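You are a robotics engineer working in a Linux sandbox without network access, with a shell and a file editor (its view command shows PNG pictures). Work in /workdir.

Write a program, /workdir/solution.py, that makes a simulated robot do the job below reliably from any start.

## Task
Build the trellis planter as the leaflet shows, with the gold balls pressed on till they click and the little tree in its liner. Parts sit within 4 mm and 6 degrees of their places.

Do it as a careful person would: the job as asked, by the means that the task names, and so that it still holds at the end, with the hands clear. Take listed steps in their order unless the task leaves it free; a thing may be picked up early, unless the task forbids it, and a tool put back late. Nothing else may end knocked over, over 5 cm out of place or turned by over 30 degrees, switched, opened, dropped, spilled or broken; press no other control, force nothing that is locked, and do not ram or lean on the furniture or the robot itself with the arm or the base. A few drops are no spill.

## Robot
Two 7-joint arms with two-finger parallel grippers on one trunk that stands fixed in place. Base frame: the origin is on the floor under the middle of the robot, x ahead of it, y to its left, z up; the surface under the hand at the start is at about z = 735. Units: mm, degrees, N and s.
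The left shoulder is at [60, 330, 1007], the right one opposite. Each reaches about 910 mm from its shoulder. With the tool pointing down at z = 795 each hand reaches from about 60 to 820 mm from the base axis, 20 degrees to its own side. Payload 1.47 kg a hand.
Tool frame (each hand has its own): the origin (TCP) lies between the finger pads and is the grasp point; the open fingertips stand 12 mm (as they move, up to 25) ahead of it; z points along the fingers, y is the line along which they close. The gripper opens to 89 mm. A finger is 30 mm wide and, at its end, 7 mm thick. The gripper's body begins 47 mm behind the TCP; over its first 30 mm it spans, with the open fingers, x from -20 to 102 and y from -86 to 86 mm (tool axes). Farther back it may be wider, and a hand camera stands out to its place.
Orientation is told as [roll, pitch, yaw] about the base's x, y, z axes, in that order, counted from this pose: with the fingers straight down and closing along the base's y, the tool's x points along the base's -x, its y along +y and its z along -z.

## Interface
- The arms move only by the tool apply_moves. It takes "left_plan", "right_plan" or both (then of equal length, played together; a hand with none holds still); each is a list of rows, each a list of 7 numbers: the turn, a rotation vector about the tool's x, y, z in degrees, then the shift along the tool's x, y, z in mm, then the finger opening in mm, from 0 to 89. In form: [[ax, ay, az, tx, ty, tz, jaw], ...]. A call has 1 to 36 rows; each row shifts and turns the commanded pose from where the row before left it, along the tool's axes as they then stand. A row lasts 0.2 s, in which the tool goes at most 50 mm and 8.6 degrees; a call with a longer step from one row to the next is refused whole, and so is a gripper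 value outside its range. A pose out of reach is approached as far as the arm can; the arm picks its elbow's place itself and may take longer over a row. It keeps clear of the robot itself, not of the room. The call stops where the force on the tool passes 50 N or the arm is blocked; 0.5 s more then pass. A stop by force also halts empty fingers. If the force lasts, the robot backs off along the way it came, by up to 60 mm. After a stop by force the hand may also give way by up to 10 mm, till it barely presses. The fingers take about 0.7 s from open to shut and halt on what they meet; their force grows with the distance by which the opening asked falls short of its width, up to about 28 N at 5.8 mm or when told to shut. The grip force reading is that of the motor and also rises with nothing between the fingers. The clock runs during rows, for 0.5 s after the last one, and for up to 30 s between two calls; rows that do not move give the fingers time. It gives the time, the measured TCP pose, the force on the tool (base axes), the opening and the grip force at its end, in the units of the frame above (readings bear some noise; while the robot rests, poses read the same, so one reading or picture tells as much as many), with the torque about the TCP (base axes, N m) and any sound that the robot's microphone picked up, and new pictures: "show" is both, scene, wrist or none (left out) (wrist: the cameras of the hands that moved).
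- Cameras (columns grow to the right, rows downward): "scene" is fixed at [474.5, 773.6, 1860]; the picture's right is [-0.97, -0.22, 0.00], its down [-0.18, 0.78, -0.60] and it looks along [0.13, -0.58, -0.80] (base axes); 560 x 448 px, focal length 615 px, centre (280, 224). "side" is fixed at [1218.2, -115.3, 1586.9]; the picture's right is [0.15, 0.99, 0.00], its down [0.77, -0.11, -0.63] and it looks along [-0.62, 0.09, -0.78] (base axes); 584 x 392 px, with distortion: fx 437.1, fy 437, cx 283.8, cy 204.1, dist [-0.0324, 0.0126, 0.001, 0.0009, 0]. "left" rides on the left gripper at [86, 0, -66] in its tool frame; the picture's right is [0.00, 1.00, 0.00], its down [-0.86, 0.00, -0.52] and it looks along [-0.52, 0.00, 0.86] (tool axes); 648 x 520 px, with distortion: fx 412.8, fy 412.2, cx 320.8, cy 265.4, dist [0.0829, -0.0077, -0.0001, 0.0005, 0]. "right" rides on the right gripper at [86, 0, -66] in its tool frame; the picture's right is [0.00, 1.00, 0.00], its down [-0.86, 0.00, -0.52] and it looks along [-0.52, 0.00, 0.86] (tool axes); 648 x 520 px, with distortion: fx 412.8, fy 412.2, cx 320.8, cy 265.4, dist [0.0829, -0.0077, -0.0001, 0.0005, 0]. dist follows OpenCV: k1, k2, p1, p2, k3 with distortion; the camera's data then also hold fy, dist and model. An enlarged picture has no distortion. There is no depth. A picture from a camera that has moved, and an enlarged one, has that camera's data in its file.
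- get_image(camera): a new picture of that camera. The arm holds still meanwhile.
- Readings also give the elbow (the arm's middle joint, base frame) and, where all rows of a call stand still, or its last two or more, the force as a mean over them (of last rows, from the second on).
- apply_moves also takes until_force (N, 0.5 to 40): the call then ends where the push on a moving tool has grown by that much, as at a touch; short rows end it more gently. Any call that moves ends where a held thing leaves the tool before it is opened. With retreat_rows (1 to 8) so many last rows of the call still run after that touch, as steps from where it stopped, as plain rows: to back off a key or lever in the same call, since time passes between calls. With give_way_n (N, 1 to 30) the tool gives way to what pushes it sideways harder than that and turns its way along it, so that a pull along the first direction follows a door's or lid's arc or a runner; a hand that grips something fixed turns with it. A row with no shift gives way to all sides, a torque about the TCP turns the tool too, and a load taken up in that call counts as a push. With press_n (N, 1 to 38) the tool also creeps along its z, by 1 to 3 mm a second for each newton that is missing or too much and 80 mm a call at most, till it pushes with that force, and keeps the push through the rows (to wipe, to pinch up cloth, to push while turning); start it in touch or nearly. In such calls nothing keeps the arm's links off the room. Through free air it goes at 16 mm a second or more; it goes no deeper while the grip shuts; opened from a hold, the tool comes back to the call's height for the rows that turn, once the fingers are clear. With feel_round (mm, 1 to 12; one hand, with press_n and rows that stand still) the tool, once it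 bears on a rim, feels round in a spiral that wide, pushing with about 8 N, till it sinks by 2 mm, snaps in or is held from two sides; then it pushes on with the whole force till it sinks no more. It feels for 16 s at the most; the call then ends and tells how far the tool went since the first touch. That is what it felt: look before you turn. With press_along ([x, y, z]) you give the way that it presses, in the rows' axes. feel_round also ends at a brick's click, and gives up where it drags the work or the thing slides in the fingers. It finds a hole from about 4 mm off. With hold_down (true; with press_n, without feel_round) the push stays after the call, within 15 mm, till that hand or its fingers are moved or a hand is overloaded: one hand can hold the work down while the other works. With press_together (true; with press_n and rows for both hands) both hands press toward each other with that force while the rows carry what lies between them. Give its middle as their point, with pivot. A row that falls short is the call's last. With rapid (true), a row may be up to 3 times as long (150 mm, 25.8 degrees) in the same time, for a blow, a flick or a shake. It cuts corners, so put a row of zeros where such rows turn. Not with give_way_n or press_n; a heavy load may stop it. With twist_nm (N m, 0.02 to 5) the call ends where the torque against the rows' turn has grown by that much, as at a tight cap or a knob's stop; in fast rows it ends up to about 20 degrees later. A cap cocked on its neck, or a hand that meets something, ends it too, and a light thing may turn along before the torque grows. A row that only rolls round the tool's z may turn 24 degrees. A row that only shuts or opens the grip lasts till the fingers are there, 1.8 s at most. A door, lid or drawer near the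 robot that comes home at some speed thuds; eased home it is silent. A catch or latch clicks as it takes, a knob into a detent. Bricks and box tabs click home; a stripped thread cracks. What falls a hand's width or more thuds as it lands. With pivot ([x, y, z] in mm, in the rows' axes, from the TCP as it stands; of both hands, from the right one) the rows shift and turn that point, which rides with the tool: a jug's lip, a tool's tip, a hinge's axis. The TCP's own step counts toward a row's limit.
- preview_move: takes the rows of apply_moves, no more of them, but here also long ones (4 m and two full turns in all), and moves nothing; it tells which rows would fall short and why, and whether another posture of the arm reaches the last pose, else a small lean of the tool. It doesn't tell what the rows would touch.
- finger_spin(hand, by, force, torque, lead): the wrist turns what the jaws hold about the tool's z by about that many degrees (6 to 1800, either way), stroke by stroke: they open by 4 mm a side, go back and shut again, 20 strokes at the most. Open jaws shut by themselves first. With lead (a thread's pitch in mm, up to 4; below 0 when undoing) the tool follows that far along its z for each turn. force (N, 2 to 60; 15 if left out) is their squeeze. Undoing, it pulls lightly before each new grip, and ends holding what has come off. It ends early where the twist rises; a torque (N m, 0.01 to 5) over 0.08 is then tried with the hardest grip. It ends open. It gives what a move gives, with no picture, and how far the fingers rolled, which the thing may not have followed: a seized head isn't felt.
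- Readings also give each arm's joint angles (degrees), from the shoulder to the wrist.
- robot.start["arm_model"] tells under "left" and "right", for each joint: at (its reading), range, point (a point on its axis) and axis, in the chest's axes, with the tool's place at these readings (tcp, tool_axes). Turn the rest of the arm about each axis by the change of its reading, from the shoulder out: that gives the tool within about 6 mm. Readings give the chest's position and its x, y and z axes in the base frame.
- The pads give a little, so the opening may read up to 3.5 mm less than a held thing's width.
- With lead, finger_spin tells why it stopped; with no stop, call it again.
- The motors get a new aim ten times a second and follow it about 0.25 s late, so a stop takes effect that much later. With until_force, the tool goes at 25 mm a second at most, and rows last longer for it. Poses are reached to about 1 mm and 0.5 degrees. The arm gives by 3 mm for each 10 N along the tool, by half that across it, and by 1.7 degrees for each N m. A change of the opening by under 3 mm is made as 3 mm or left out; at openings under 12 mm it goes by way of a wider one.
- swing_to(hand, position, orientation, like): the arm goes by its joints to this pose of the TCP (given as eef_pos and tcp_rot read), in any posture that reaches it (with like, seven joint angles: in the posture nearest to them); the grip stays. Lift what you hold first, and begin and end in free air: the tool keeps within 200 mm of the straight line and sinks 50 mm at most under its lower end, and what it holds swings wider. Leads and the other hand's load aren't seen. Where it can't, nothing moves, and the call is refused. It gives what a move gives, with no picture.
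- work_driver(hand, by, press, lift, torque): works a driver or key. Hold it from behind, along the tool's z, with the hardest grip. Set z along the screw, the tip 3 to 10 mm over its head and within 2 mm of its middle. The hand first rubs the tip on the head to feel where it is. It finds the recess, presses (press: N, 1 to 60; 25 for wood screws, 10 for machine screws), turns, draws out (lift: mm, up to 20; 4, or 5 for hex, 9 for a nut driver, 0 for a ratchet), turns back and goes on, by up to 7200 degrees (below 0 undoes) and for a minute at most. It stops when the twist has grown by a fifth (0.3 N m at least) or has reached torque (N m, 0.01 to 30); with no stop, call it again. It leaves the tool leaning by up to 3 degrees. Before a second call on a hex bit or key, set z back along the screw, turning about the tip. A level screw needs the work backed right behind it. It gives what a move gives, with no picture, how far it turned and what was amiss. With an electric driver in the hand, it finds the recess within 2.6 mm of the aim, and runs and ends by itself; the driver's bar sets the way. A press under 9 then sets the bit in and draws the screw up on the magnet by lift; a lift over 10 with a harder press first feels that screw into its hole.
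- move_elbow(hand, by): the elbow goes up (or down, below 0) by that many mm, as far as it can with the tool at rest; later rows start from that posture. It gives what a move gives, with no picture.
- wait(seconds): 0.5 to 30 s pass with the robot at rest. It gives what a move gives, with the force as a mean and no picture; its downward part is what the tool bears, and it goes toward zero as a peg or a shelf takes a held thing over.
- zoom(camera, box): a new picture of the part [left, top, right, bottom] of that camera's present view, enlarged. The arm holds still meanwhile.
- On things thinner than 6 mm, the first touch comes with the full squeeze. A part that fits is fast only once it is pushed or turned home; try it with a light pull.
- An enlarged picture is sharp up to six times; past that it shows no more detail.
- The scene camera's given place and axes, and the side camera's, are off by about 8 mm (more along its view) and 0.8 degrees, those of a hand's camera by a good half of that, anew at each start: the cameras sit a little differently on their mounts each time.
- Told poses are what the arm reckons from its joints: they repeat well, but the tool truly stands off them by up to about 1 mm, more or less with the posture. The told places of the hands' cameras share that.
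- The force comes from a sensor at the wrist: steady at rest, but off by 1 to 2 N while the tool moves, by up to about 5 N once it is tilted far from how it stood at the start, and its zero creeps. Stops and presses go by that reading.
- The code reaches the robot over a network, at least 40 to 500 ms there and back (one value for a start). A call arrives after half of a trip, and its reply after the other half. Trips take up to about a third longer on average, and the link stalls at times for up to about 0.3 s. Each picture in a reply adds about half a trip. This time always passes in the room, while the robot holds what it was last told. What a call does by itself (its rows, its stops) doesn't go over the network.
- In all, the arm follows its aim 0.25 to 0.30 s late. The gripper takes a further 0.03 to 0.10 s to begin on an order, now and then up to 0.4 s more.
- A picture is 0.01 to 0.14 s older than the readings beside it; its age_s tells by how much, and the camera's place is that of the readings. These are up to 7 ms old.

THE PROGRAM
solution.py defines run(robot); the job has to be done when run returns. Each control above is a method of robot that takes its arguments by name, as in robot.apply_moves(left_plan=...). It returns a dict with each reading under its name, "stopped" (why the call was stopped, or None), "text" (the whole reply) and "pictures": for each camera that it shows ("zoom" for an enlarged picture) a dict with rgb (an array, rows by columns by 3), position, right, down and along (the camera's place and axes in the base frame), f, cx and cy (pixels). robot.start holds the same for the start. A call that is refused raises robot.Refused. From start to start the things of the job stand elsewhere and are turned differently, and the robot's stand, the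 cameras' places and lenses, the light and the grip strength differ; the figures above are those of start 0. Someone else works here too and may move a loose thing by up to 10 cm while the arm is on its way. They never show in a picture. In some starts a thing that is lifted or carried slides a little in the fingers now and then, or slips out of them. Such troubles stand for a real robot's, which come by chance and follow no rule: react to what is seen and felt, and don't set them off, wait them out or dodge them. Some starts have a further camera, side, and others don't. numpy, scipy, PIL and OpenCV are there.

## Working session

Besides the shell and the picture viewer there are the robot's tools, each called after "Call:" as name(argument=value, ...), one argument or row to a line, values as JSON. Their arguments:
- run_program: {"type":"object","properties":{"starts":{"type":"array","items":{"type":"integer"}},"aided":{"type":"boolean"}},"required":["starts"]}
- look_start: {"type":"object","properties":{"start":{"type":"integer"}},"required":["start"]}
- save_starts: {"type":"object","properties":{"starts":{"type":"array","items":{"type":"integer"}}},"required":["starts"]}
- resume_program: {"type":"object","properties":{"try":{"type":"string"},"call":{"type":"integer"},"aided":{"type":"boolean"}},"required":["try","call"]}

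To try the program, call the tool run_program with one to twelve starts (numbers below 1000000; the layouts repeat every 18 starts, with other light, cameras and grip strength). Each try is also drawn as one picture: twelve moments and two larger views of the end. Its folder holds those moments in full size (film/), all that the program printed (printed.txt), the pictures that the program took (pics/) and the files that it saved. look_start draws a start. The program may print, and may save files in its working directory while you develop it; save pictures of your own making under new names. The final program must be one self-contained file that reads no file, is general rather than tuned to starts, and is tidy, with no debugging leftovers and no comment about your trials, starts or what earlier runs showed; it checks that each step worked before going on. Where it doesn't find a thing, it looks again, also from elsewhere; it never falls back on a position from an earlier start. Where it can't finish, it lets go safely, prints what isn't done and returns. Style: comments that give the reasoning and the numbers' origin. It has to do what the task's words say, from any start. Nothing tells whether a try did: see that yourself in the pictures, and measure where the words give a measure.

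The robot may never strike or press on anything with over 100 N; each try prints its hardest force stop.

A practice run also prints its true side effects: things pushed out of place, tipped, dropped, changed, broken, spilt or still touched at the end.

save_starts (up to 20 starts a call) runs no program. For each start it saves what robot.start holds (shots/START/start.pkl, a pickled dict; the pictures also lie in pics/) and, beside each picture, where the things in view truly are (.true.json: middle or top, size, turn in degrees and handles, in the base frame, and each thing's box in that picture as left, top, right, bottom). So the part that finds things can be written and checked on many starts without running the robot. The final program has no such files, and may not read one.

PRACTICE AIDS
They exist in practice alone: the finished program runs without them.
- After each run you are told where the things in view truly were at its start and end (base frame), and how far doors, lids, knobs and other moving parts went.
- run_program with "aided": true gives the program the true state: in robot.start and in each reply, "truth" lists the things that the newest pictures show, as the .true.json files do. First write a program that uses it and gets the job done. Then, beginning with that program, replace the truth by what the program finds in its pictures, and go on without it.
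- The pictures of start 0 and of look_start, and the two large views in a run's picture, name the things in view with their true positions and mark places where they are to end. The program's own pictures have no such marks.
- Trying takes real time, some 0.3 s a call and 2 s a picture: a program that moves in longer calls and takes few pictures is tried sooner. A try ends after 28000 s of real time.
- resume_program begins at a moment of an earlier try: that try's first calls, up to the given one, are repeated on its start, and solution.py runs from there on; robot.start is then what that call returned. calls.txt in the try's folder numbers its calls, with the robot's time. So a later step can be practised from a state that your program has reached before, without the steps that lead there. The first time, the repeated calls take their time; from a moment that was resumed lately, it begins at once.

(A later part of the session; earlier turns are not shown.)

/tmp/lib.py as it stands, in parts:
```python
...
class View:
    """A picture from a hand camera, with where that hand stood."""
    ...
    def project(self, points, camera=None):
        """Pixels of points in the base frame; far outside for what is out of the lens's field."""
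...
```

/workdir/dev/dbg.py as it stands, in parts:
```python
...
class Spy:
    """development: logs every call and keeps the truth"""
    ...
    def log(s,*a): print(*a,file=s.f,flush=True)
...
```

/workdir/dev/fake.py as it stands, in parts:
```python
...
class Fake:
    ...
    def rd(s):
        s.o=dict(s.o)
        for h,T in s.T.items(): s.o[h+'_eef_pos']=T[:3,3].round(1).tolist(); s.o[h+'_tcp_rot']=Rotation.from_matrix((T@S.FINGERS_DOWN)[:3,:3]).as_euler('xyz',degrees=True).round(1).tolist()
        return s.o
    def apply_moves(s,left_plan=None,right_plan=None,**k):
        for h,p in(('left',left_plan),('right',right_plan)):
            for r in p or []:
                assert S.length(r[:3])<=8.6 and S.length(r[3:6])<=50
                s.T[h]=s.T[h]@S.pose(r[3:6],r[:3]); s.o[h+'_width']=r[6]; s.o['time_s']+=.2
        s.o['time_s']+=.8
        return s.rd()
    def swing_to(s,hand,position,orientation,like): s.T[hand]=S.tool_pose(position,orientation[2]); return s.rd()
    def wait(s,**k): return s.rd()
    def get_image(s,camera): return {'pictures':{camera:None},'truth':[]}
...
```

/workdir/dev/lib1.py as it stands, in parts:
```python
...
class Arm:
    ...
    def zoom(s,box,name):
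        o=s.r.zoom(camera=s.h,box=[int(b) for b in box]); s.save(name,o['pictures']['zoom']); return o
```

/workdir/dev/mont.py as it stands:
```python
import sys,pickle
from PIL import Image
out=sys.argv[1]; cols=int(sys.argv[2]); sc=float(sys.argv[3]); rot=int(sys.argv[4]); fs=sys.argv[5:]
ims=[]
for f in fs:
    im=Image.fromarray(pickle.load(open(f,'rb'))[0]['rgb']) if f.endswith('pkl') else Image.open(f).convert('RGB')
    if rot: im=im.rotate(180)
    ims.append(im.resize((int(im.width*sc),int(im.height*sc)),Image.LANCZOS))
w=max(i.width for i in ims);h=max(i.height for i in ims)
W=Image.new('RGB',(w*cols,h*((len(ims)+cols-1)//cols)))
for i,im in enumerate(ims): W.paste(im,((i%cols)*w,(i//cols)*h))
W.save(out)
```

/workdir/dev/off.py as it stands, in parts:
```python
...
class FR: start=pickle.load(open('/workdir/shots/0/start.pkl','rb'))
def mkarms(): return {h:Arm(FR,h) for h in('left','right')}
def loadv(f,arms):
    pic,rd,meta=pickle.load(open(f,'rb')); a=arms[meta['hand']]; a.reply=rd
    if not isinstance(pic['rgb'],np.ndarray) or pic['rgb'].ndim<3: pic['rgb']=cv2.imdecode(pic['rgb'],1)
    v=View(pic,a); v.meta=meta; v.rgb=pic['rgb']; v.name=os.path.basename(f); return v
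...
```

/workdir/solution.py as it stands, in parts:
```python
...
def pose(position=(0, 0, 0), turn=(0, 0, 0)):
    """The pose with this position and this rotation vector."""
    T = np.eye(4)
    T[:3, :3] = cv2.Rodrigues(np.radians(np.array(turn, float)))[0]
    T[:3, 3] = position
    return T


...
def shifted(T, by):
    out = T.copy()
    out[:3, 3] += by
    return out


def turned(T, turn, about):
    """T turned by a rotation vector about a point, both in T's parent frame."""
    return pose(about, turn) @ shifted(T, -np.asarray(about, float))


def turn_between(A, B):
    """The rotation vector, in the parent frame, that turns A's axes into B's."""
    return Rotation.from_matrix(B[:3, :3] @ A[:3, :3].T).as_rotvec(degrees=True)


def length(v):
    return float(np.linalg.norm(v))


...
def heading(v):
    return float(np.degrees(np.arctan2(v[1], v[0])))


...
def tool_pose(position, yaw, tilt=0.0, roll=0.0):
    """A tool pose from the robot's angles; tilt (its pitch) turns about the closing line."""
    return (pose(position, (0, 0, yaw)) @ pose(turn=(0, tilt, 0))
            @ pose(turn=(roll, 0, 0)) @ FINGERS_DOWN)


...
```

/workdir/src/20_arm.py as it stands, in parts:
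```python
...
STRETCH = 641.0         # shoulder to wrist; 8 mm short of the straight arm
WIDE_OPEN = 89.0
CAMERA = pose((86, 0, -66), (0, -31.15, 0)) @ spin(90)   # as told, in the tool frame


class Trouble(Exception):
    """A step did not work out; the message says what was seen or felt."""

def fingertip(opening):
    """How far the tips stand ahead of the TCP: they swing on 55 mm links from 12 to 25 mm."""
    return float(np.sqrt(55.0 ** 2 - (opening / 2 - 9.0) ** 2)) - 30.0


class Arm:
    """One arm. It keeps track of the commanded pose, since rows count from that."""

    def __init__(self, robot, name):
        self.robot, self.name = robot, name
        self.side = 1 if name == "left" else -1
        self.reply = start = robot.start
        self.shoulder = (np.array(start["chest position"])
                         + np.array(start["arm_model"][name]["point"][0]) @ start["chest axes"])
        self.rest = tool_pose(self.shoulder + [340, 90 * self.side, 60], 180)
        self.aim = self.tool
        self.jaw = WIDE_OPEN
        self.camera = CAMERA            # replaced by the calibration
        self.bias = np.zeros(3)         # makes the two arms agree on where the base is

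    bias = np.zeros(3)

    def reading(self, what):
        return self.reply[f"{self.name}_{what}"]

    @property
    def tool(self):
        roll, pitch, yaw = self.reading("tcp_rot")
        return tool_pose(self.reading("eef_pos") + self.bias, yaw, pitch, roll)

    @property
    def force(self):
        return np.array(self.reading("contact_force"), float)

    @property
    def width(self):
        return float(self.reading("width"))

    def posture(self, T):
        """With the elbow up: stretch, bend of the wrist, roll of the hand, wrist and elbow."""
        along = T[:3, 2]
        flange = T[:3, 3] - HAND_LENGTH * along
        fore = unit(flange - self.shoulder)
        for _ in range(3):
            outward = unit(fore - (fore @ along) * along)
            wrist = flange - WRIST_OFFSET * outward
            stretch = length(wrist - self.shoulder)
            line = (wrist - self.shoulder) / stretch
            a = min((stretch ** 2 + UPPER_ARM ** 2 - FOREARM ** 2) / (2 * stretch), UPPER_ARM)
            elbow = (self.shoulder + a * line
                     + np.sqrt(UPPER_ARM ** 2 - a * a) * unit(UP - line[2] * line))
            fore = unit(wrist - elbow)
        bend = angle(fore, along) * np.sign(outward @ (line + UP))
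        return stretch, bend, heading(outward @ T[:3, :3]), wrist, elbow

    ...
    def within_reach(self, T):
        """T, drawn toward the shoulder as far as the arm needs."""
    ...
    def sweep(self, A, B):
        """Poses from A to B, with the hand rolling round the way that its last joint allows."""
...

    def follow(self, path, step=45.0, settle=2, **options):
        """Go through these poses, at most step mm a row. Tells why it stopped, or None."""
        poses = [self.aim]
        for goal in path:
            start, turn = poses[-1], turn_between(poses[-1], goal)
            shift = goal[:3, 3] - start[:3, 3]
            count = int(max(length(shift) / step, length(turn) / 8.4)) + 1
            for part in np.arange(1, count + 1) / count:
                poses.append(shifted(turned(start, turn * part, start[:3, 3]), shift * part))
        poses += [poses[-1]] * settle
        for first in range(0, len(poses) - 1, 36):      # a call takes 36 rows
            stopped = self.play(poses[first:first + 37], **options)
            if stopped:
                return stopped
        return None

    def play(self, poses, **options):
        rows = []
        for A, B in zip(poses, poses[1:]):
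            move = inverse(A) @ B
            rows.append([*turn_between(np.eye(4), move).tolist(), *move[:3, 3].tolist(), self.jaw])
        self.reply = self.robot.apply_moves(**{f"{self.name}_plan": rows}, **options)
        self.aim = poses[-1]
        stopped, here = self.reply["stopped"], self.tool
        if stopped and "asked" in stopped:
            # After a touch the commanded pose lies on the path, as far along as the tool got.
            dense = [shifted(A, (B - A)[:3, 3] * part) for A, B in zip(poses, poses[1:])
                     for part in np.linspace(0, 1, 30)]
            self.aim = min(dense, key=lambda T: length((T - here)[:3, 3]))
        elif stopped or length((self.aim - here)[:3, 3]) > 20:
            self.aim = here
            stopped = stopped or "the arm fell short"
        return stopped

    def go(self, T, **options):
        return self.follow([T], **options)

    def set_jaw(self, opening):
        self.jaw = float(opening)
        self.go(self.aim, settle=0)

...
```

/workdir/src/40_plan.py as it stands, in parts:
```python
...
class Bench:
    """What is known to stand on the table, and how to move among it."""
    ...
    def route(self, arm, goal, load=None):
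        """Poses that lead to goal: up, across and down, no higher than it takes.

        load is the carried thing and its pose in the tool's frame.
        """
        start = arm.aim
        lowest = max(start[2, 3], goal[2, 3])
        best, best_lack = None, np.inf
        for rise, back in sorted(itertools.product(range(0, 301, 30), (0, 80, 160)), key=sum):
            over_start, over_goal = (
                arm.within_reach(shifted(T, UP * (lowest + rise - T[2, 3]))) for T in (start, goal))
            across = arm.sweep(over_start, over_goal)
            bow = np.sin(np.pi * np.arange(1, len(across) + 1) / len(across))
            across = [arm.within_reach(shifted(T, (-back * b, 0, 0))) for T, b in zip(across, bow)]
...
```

```bash
cd /workdir && python3 - <<'E'
import re
p='src/20_arm.py'; s=open(p).read()
a=s.index('class Arm:'); b=s.index('    def posture')
s=s[:a]+'''class Arm:
    """One arm with its hand and camera. Both arms share one dict of the newest readings."""

    def __init__(self, robot, name, readings):
        self.robot, self.name, self.readings = robot, name, readings
        self.side = 1 if name == "left" else -1
        self.shoulder = (np.array(readings["arm_model"][name]["point"][0]) @ readings["chest axes"]
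                         + readings["chest position"])
        self.ready = tool_pose(self.shoulder + [340, 90 * self.side, 70], 180)
        self.rest = self.ready          # later a pose from which it watches the planter
        self.jaw = WIDE_OPEN
        self.camera = CAMERA            # replaced by the calibration
        self.bias = np.zeros(3)         # makes the two arms agree on where the base is
        self.heard = ""

    def reading(self, what):
        return self.readings[f"{self.name}_{what}"]

    @property
    def tool(self):
        roll, pitch, yaw = self.reading("tcp_rot")
        return tool_pose(self.reading("eef_pos") + self.bias, yaw, pitch, roll)

    @property
    def force(self):
        return np.array(self.reading("contact_force"), float)

    @property
    def width(self):
        return float(self.reading("width"))

'''+s[b:]
a=s.index('    def follow')
s=s[:a]+'''    def follow(self, path, step=45.0, settle=2, **options):
        """Go through these poses, at most step mm a row. Tells why it stopped, or None.

        The rows count from the measured pose, so each move also mends what the last one missed.
        """
        rows, start = [], self.tool
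        for goal in path:
            turn, shift = turn_between(start, goal), goal[:3, 3] - start[:3, 3]
            count = int(max(length(shift) / step, length(turn) / 8.4)) + 1
            for _ in range(count):
                axes = start[:3, :3]
                rows.append([*(turn @ axes / count).tolist(), *(shift @ axes / count).tolist()])
                start = shifted(turned(start, turn / count, start[:3, 3]), shift / count)
        rows += [STILL] * settle
        for first in range(0, len(rows), 36):      # a call takes 36 rows
            stopped = self.play(rows[first:first + 36], **options)
            if stopped:
                return stopped
        return None

    def play(self, rows, **options):
        plan = {f"{self.name}_plan": [[*row, self.jaw] for row in rows]}
        reply = self.robot.apply_moves(**plan, **options)
        self.readings.update(reply)
        self.heard += reply.get("heard") or ""
        if "left the tool" in (reply["stopped"] or ""):
            raise Slipped("the part slipped out of the fingers")
        return reply["stopped"]

    def go(self, T, **options):
        return self.follow([T], **options)

    def travel(self, path, **options):
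        """Follow a path that should be free, and check that the tool got to its end."""
        stopped = self.follow(path, **options)
        if not stopped and 1.5 < length((path[-1] - self.tool)[:3, 3]) < 25:
            stopped = self.go(path[-1], **options)
        if stopped or length((path[-1] - self.tool)[:3, 3]) > 4:
            raise Trouble(f"the {self.name} arm did not arrive: {stopped or 'it fell short'}")

    def set_jaw(self, opening):
        self.jaw = float(opening)
        self.play([STILL])

    def get_ready(self):
        """To the ready pose, in the elbow-up posture with the hand's roll in mid range."""
        self.readings.update(self.robot.swing_to(
            hand=self.name, position=(self.ready[:3, 3] - self.bias).tolist(),
            orientation=[0, 0, 180], like=[-15, -20, 0, 120, 0, 80, -15]))

    def look(self, around=None):
        """A picture from this hand, once it has come to rest; enlarged round some points if given."""
        self.readings.update(self.robot.wait(seconds=0.5))
        if around is None:
            return View(self.robot.get_image(camera=self.name)["pictures"][self.name], self)
        whole = View(self.robot.start["pictures"][self.name], self)
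        pixels = np.clip(whole.project(around), 0, whole.size)
        half = whole.size / 2 * np.clip((np.ptp(pixels, axis=0) / whole.size).max(), 0.25, 1)
        middle = np.clip((pixels.min(0) + pixels.max(0)) / 2, half, whole.size - half)
        corners = [round(c) for c in (*(middle - half), *(middle + half))]
        return View(self.robot.zoom(camera=self.name, box=corners)["pictures"]["zoom"], self)


'''
s=s.replace('''def fingertip(''','''class Slipped(Trouble):
    """The hand no longer holds its part."""


def camera_at(position, yaw, tilt):
    """The tool pose that puts the hand's camera there; at a tilt of 31 it looks straight down."""
    return tool_pose(position, yaw, tilt) @ pose(-CAMERA[:3, 3])


def fingertip(''',1).replace("WIDE_OPEN = 89.0\n","WIDE_OPEN = 89.0\nSTILL = [0.0] * 6\n")
open(p,'w').write(s)
p='src/40_plan.py'; s=open(p).read(); s=s.replace('start = arm.aim','start = arm.tool'); open(p,'w').write(s)
p='dev/off.py'; s=open(p).read()
s=s.replace("def mkarms(): return {h:Arm(FR,h) for h in('left','right')}","def mkarms():\n    rd=dict(FR.start); return {h:Arm(FR,h,rd) for h in('left','right')}").replace("a.reply=rd","a.readings.update(rd)")
open(p,'w').write(s)
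E
cat > dev/exp2.py <<'E'
def run(robot):
    robot=Spy(robot); log=robot.log; rd=dict(robot.start)
    arms=[Arm(robot,h,rd) for h in('left','right')]; bench=Bench()
    y0=[t for t in robot.start['truth'] if t['name'] in('planter rim','planter base')][0]['centre'][1]
    for a in arms: a.get_ready()
    def shot(a,tag):
        rd.update(robot.wait(seconds=0.5)); o=robot.get_image(camera=a.name)
        _pk.dump((o['pictures'][a.name],{k:v for k,v in rd.items() if k!='pictures'},dict(hand=a.name,truth=o['truth'])),open(f'{robot.n:03d}_{tag}.pkl','wb'))
    for a in arms:
        for x,y in [(500,450),(500,270),(500,90),(770,90),(770,270),(770,450)]:
            T=a.within_reach(camera_at((x,y*a.side,1180),180,31+(670-x)/8)); a.follow(a.sweep(a.tool,T)); log('err',(T-a.tool)[:3,3]); shot(a,'sur')
        for yaw,tilt,d in [(180,45,330),(180-a.side*90,0,370),(180-a.side*90,31,290),(180-a.side*160,15,310)]:
            T=camera_at((615,y0,767),yaw,tilt); T=a.within_reach(shifted(T,-d*(T@CAMERA)[:3,2])); a.follow(a.sweep(a.tool,T)); log('err',(T-a.tool)[:3,3],a.posture(T)[:3]); shot(a,'cal')
        T=camera_at((615-300,y0+a.side*410,1100),heading((-300,a.side*410)),-35); a.follow(a.sweep(a.tool,T)); log('err',(T-a.tool)[:3,3],a.posture(T)[:3]); shot(a,'watch')
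E
cat src/[1-6]*.py dev/dbg.py > solution.py; echo >> solution.py; cat dev/exp2.py >> solution.py; python3 dev/fake.py 0 1 6 && grep -A0 -E 'err|apply' /tmp/fake/log.txt | cut -c1-100 | tail -22
```

```text
start 0 robot time 70.80000000000032 cpu 0.04598855972290039
start 1 robot time 71.00000000000033 cpu 0.045636653900146484
start 6 robot time 70.80000000000032 cpu 0.04741072654724121
36 apply r 38.400000000000006 9 [499.5, -450.0, 1071.6] [0.0, 52.3, 180.0] F [0.0, 0.0, 0.0] [0.0, 0
err [ 0.  0. -0.]
39 apply r 41.00000000000003 9 [499.6, -270.0, 1071.6] [0.0, 52.2, 180.0] F [0.0, 0.0, 0.0] [0.0, 0.
err [-0.1  0.  -0. ]
42 apply r 43.60000000000005 9 [499.5, -90.0, 1071.6] [0.0, 52.2, 180.0] F [0.0, 0.0, 0.0] [0.0, 0.0
err [ 0.  0. -0.]
45 apply r 46.40000000000008 10 [709.4, -90.0, 1090.3] [0.0, 18.5, 180.0] F [0.0, 0.0, 0.0] [0.0, 0.
err [-0.   0.  -0.2]
48 apply r 49.0000000000001 9 [709.4, -270.0, 1090.1] [0.0, 18.5, 180.0] F [0.0, 0.0, 0.0] [0.0, 0.0
err [-0.  0.  0.]
51 apply r 51.60000000000012 9 [709.3, -450.0, 1090.1] [0.0, 18.5, 180.0] F [0.0, 0.0, 0.0] [0.0, 0.
err [0.1 0.  0. ]
54 apply r 55.600000000000165 16 [522.0, -110.0, 979.8] [0.0, 45.0, 180.0] F [0.0, 0.0, 0.0] [0.0, 0
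err [-0.1  0.   0.1] (325.91500618898874, np.float64(28.125157494873317), -60.136533713517146)
57 apply r 59.60000000000021 16 [615.0, -4.6, 1017.7] [0.0, 0.0, -90.0] F [0.0, 0.0, 0.0] [0.0, 0.0,
err [ 0. -0. -0.] (623.1922968765474, np.float64(99.56820763796004), 59.629302750794366)
60 apply r 62.00000000000023 8 [615.0, -149.0, 956.2] [0.1, 31.0, -90.0] F [0.0, 0.0, 0.0] [0.0, 0.0
err [ 0.   0.  -0.1] (509.0809489945926, np.float64(72.80406930012919), 92.25066048502059)
63 apply r 65.40000000000026 13 [596.0, -103.1, 978.7] [-0.0, 15.0, -20.0] F [0.0, 0.0, 0.0] [0.0, 0
err [-0.   0.   0.1] (599.9559709494013, np.float64(103.18680529495236), 139.98168982553761)
66 apply r 70.80000000000032 23 [251.6, -607.7, 1095.5] [-0.0, -35.0, -126.1] F [0.0, 0.0, 0.0] [0.0
err [-0.6  0.3 -0.2] (380.3597733234035, np.float64(95.78351361631053), 88.43056857099373)
```

Call:
run_program(
  starts=[1,3,4,8,13,17],
  aided=true,
)

```text
start 1: the program ran to its end; ended at 100 s after 68 calls; force stops 0; side effects: none; picture: runs/006_start1/film.png
truly, at the start (base frame, mm): grooved post middle [560.0, -82.0, 813.0], turned -90.0 degrees; grooved post middle [560.0, -134.0, 813.0], turned -90.0 degrees; grooved post middle [560.0, -186.0, 813.0], turned -90.0 degrees; grooved post middle [560.0, -238.0, 813.0], turned -90.0 degrees; trellis panel middle [625.0, 370.0, 794.0], turned -90.0 degrees; trellis panel middle [683.0, 370.0, 794.0], turned -90.0 degrees; trellis panel middle [741.0, 370.0, 794.0], turned -90.0 degrees; trellis panel middle [799.0, 370.0, 794.0], turned -90.0 degrees; planter rim middle [794.0, 90.0, 763.0], turned -90.0 degrees; zinc liner middle [792.0, -85.0, 805.0], turned -47.0 degrees; silk box tree middle [667.0, -64.0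, 853.0], turned 108.0 degrees; ball finial middle [680.0, 218.0, 761.0], turned -133.0 degrees; ball finial middle [720.0, 273.0, 761.0], turned 69.0 degrees; ball finial middle [663.0, 266.0, 761.0], turned 67.0 degrees; ball finial middle [764.0, 231.0, 761.0], turned -62.0 degrees; planter base middle [615.0, 90.0, 756.0], turned -90.0 degrees
truly, at the end (base frame, mm): grooved post middle [560.0, -82.0, 813.0], turned -90.0 degrees; grooved post middle [560.0, -134.0, 813.0], turned -90.0 degrees; grooved post middle [560.0, -186.0, 813.0], turned -90.0 degrees; grooved post middle [560.0, -238.0, 813.0], turned -90.0 degrees; trellis panel middle [625.0, 370.0, 794.0], turned -90.0 degrees; trellis panel middle [683.0, 370.0, 794.0], turned -90.0 degrees; trellis panel middle [741.0, 370.0, 794.0], turned -90.0 degrees; trellis panel middle [799.0, 370.0, 794.0], turned -90.0 degrees; planter rim middle [794.0, 90.0, 763.0], turned -90.0 degrees; zinc liner middle [792.0, -85.0, 805.0], turned -47.0 degrees; silk box tree middle [667.0, -64.0, 853.0], turned 108.0 degrees; ball finial middle [680.0, 218.0, 761.0], turned -133.0 degrees; ball finial middle [720.0, 273.0, 761.0], turned 69.0 degrees; ball finial middle [663.0, 266.0, 761.0], turned 67.0 degrees; ball finial middle [764.0, 231.0, 761.0], turned -62.0 degrees

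start 3: the program ran to its end; ended at 102 s after 68 calls; force stops 0; side effects: none; picture: runs/006_start3/film.png
truly, at the start (base frame, mm): grooved post middle [560.0, -182.0, 813.0], turned -90.0 degrees; grooved post middle [560.0, -234.0, 813.0], turned -90.0 degrees; grooved post middle [560.0, -286.0, 813.0], turned -90.0 degrees; grooved post middle [560.0, -338.0, 813.0], turned -90.0 degrees; trellis panel middle [625.0, 270.0, 794.0], turned -90.0 degrees; trellis panel middle [683.0, 270.0, 794.0], turned -90.0 degrees; trellis panel middle [741.0, 270.0, 794.0], turned -90.0 degrees; trellis panel middle [799.0, 270.0, 794.0], turned -90.0 degrees; planter rim middle [794.0, -10.0, 763.0], turned -90.0 degrees; zinc liner middle [672.0, -185.0, 805.0], turned 1.0 degrees; silk box tree middle [709.0, -493.0, 775.0], turned -5.0 degrees; ball finial middle [647.0, 189.0, 761.0], turned -28.0 degrees; ball finial middle [582.0, 184.0, 761.0], turned 161.0 degrees; ball finial middle [697.0, 118.0, 761.0], turned 74.0 degrees; ball finial middle [608.0, 129.0, 761.0], turned 69.0 degrees; planter base middle [615.0, -10.0, 756.0], turned -90.0 degrees
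truly, at the end (base frame, mm): grooved post middle [560.0, -182.0, 813.0], turned -90.0 degrees; grooved post middle [560.0, -234.0, 813.0], turned -90.0 degrees; grooved post middle [560.0, -286.0, 813.0], turned -90.0 degrees; grooved post middle [560.0, -338.0, 813.0], turned -90.0 degrees; trellis panel middle [625.0, 270.0, 794.0], turned -90.0 degrees; trellis panel middle [683.0, 270.0, 794.0], turned -90.0 degrees; trellis panel middle [741.0, 270.0, 794.0], turned -90.0 degrees; trellis panel middle [799.0, 270.0, 794.0], turned -90.0 degrees; planter rim middle [794.0, -10.0, 763.0], turned -90.0 degrees; zinc liner middle [672.0, -185.0, 805.0], turned 1.0 degrees; silk box tree middle [709.0, -493.0, 775.0], turned -5.0 degrees; ball finial middle [647.0, 189.0, 761.0], turned -28.0 degrees; ball finial middle [582.0, 184.0, 761.0], turned 161.0 degrees; ball finial middle [697.0, 118.0, 761.0], turned 74.0 degrees; ball finial middle [608.0, 129.0, 761.0], turned 69.0 degrees

start 4: the program ran to its end; ended at 97 s after 68 calls; force stops 0; side effects: none; picture: runs/006_start4/film.png
truly, at the start (base frame, mm): grooved post middle [560.0, -182.0, 813.0], turned -90.0 degrees; grooved post middle [560.0, -234.0, 813.0], turned -90.0 degrees; grooved post middle [560.0, -286.0, 813.0], turned -90.0 degrees; grooved post middle [560.0, -338.0, 813.0], turned -90.0 degrees; trellis panel middle [625.0, 270.0, 794.0], turned -90.0 degrees; trellis panel middle [683.0, 270.0, 794.0], turned -90.0 degrees; trellis panel middle [741.0, 270.0, 794.0], turned -90.0 degrees; trellis panel middle [799.0, 270.0, 794.0], turned -90.0 degrees; planter rim middle [794.0, -10.0, 763.0], turned -90.0 degrees; zinc liner middle [834.0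, -167.0, 805.0], turned 111.0 degrees; silk box tree middle [693.0, -364.0, 853.0], turned 39.0 degrees; ball finial middle [596.0, 114.0, 761.0], turned 0.0 degrees; ball finial middle [531.0, 450.0, 746.0], turned -132.0 degrees; ball finial middle [521.0, 140.0, 761.0], turned -45.0 degrees; ball finial middle [670.0, 133.0, 761.0], turned -92.0 degrees; serviette middle [731.0, 797.0, 751.0], its own corners [[751.0, 872.0, 736.0], [805.0, 751.0, 736.0], [763.0, 696.0, 736.0], [659.0, 844.0, 736.0]], 25% lying open
truly, at the end (base frame, mm): grooved post middle [560.0, -182.0, 813.0], turned -90.0 degrees; grooved post middle [560.0, -234.0, 813.0], turned -90.0 degrees; grooved post middle [560.0, -286.0, 813.0], turned -90.0 degrees; grooved post middle [560.0, -338.0, 813.0], turned -90.0 degrees; trellis panel middle [625.0, 270.0, 794.0], turned -90.0 degrees; trellis panel middle [683.0, 270.0, 794.0], turned -90.0 degrees; trellis panel middle [741.0, 270.0, 794.0], turned -90.0 degrees; trellis panel middle [799.0, 270.0, 794.0], turned -90.0 degrees; planter rim middle [794.0, -10.0, 763.0], turned -90.0 degrees; zinc liner middle [834.0, -167.0, 805.0], turned 111.0 degrees; silk box tree middle [693.0, -364.0, 853.0], turned 39.0 degrees; ball finial middle [596.0, 114.0, 761.0], turned 0.0 degrees; ball finial middle [531.0, 450.0, 746.0], turned -132.0 degrees; ball finial middle [521.0, 140.0, 761.0], turned -45.0 degrees; ball finial middle [670.0, 133.0, 761.0], turned -92.0 degrees

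start 8: the program ran to its end; ended at 128 s after 68 calls; force stops 0; side effects: none; picture: runs/006_start8/film.png
truly, at the start (base frame, mm): grooved post middle [560.0, -232.0, 813.0], turned -90.0 degrees; grooved post middle [560.0, -284.0, 813.0], turned -90.0 degrees; grooved post middle [560.0, -336.0, 813.0], turned -90.0 degrees; grooved post middle [560.0, -388.0, 813.0], turned -90.0 degrees; trellis panel middle [625.0, 220.0, 794.0], turned -90.0 degrees; trellis panel middle [683.0, 220.0, 794.0], turned -90.0 degrees; trellis panel middle [741.0, 220.0, 794.0], turned -90.0 degrees; trellis panel middle [799.0, 220.0, 794.0], turned -90.0 degrees; planter rim middle [794.0, -60.0, 763.0], turned -90.0 degrees; zinc liner middle [685.0, -244.0, 805.0], turned -120.0 degrees; silk box tree middle [743.0, -411.0, 853.0], turned 43.0 degrees; ball finial middle [626.0, 397.0, 746.0], turned -156.0 degrees; ball finial middle [574.0, 179.0, 761.0], turned -63.0 degrees; ball finial middle [541.0, 309.0, 751.0], turned -18.0 degrees; ball finial middle [774.0, 309.0, 751.0], turned -97.0 degrees; serviette middle [731.0, 747.0, 751.0], its own corners [[751.0, 822.0, 736.0], [805.0, 701.0, 736.0], [763.0, 646.0, 736.0], [659.0, 794.0, 736.0]], 25% lying open
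truly, at the end (base frame, mm): grooved post middle [560.0, -232.0, 813.0], turned -90.0 degrees; grooved post middle [560.0, -284.0, 813.0], turned -90.0 degrees; grooved post middle [560.0, -336.0, 813.0], turned -90.0 degrees; grooved post middle [560.0, -388.0, 813.0], turned -90.0 degrees; trellis panel middle [625.0, 220.0, 794.0], turned -90.0 degrees; trellis panel middle [683.0, 220.0, 794.0], turned -90.0 degrees; trellis panel middle [741.0, 220.0, 794.0], turned -90.0 degrees; trellis panel middle [799.0, 220.0, 794.0], turned -90.0 degrees; planter rim middle [794.0, -60.0, 763.0], turned -90.0 degrees; zinc liner middle [685.0, -244.0, 805.0], turned -120.0 degrees; silk box tree middle [743.0, -411.0, 853.0], turned 43.0 degrees; ball finial middle [626.0, 397.0, 746.0], turned -156.0 degrees; ball finial middle [574.0, 179.0, 761.0], turned -63.0 degrees; ball finial middle [541.0, 309.0, 751.0], turned -18.0 degrees; ball finial middle [774.0, 309.0, 751.0], turned -97.0 degrees

start 13: the program ran to its end; ended at 103 s after 68 calls; force stops 0; side effects: none; picture: runs/006_start13/film.png
truly, at the start (base frame, mm): grooved post middle [560.0, -182.0, 813.0], turned -90.0 degrees; grooved post middle [560.0, -234.0, 813.0], turned -90.0 degrees; grooved post middle [560.0, -286.0, 813.0], turned -90.0 degrees; grooved post middle [560.0, -338.0, 813.0], turned -90.0 degrees; trellis panel middle [625.0, 270.0, 794.0], turned -90.0 degrees; trellis panel middle [683.0, 270.0, 794.0], turned -90.0 degrees; trellis panel middle [741.0, 270.0, 794.0], turned -90.0 degrees; trellis panel middle [799.0, 270.0, 794.0], turned -90.0 degrees; planter rim middle [794.0, -10.0, 763.0], turned -90.0 degrees; zinc liner middle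 [797.0, -269.0, 805.0], turned -52.0 degrees; silk box tree middle [652.0, -350.0, 853.0], turned -58.0 degrees; ball finial middle [524.0, 341.0, 761.0], turned 150.0 degrees; ball finial middle [604.0, 368.0, 746.0], turned -178.0 degrees; ball finial middle [598.0, 182.0, 761.0], turned 36.0 degrees; ball finial middle [663.0, 168.0, 761.0], turned -89.0 degrees; planter base middle [615.0, -10.0, 756.0], turned -90.0 degrees
truly, at the end (base frame, mm): grooved post middle [560.0, -182.0, 813.0], turned -90.0 degrees; grooved post middle [560.0, -234.0, 813.0], turned -90.0 degrees; grooved post middle [560.0, -286.0, 813.0], turned -90.0 degrees; grooved post middle [560.0, -338.0, 813.0], turned -90.0 degrees; trellis panel middle [625.0, 270.0, 794.0], turned -90.0 degrees; trellis panel middle [683.0, 270.0, 794.0], turned -90.0 degrees; trellis panel middle [741.0, 270.0, 794.0], turned -90.0 degrees; trellis panel middle [799.0, 270.0, 794.0], turned -90.0 degrees; planter rim middle [794.0, -10.0, 763.0], turned -90.0 degrees; zinc liner middle [797.0, -269.0, 805.0], turned -52.0 degrees; silk box tree middle [652.0, -350.0, 853.0], turned -58.0 degrees; ball finial middle [524.0, 341.0, 761.0], turned 150.0 degrees; ball finial middle [604.0, 368.0, 746.0], turned -178.0 degrees; ball finial middle [598.0, 182.0, 761.0], turned 36.0 degrees; ball finial middle [663.0, 168.0, 761.0], turned -89.0 degrees

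start 17: the program ran to its end; ended at 98 s after 68 calls; force stops 0; side effects: none; picture: runs/006_start17/film.png
truly, at the start (base frame, mm): grooved post middle [560.0, -82.0, 813.0], turned -90.0 degrees; grooved post middle [560.0, -134.0, 813.0], turned -90.0 degrees; grooved post middle [560.0, -186.0, 813.0], turned -90.0 degrees; grooved post middle [560.0, -238.0, 813.0], turned -90.0 degrees; trellis panel middle [625.0, 370.0, 794.0], turned -90.0 degrees; trellis panel middle [683.0, 370.0, 794.0], turned -90.0 degrees; trellis panel middle [741.0, 370.0, 794.0], turned -90.0 degrees; trellis panel middle [799.0, 370.0, 794.0], turned -90.0 degrees; planter rim middle [794.0, 90.0, 763.0], turned -90.0 degrees; zinc liner middle [671.0, -56.0, 805.0], turned -104.0 degrees; silk box tree middle [705.0, -394.0, 775.0], turned -9.0 degrees; ball finial middle [683.0, 219.0, 761.0], turned 162.0 degrees; ball finial middle [630.0, 225.0, 761.0], turned 161.0 degrees; ball finial middle [849.0, 445.0, 761.0], turned -64.0 degrees; ball finial middle [660.0, 270.0, 761.0], turned -62.0 degrees; planter base middle [615.0, 90.0, 756.0], turned -90.0 degrees
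truly, at the end (base frame, mm): grooved post middle [560.0, -82.0, 813.0], turned -90.0 degrees; grooved post middle [560.0, -134.0, 813.0], turned -90.0 degrees; grooved post middle [560.0, -186.0, 813.0], turned -90.0 degrees; grooved post middle [560.0, -238.0, 813.0], turned -90.0 degrees; trellis panel middle [625.0, 370.0, 794.0], turned -90.0 degrees; trellis panel middle [683.0, 370.0, 794.0], turned -90.0 degrees; trellis panel middle [741.0, 370.0, 794.0], turned -90.0 degrees; trellis panel middle [799.0, 370.0, 794.0], turned -90.0 degrees; planter rim middle [794.0, 90.0, 763.0], turned -90.0 degrees; zinc liner middle [671.0, -56.0, 805.0], turned -104.0 degrees; silk box tree middle [705.0, -394.0, 775.0], turned -9.0 degrees; ball finial middle [683.0, 219.0, 761.0], turned 162.0 degrees; ball finial middle [630.0, 225.0, 761.0], turned 161.0 degrees; ball finial middle [849.0, 445.0, 761.0], turned -64.0 degrees; ball finial middle [660.0, 270.0, 761.0], turned -62.0 degrees
```

```bash
cd /workdir && ls runs
```

```text
002_start0
003_start0
004_start0
005_start0
005_start1
006_start1
006_start13
006_start17
006_start3
006_start4
006_start8
```

```bash
cd /workdir && python3 dev/mont.py dev/a.png 6 0.5 1 runs/006_start3/*.pkl; grep err runs/006_start3/log.txt | cut -c1-24 | tr '\n' ' '
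```

```text
err [0.3 0.4 0.5] err [-0.6 -0.6 -0.3] err [-0.7  0.3 -0.7] err [ 0.3 -0.3 -0.4] err [0.1 0.  0.5] err [ 0.2  0.1 -0.7] err [-0.1  0.6 -0.6] (40 err [0.1 0.  0.5] (635.3 err [-0.3 -0.6 -0.3] (53 err [0.2 0.4 0.2] (639.7 err [1.1 1.  0.2] (367.0 err [-0.1  0.4  0.1] err [-0.6 -0.4 -0.4] err [0.6 0.1 0.4] err [-0.5 -0.4  0. ] err [ 0.2 -0.2  0.5] err [-0.2  0.7 -0.6] err [1.  0.3 0.3] (390.1 err [ 0.5 -0.1 -0.5] (63 err [-0.6  0.7  0.1] (52 err [-0.2 -0.3  0.5] (63 err [-2.3  2.  -0.1] (36 
```

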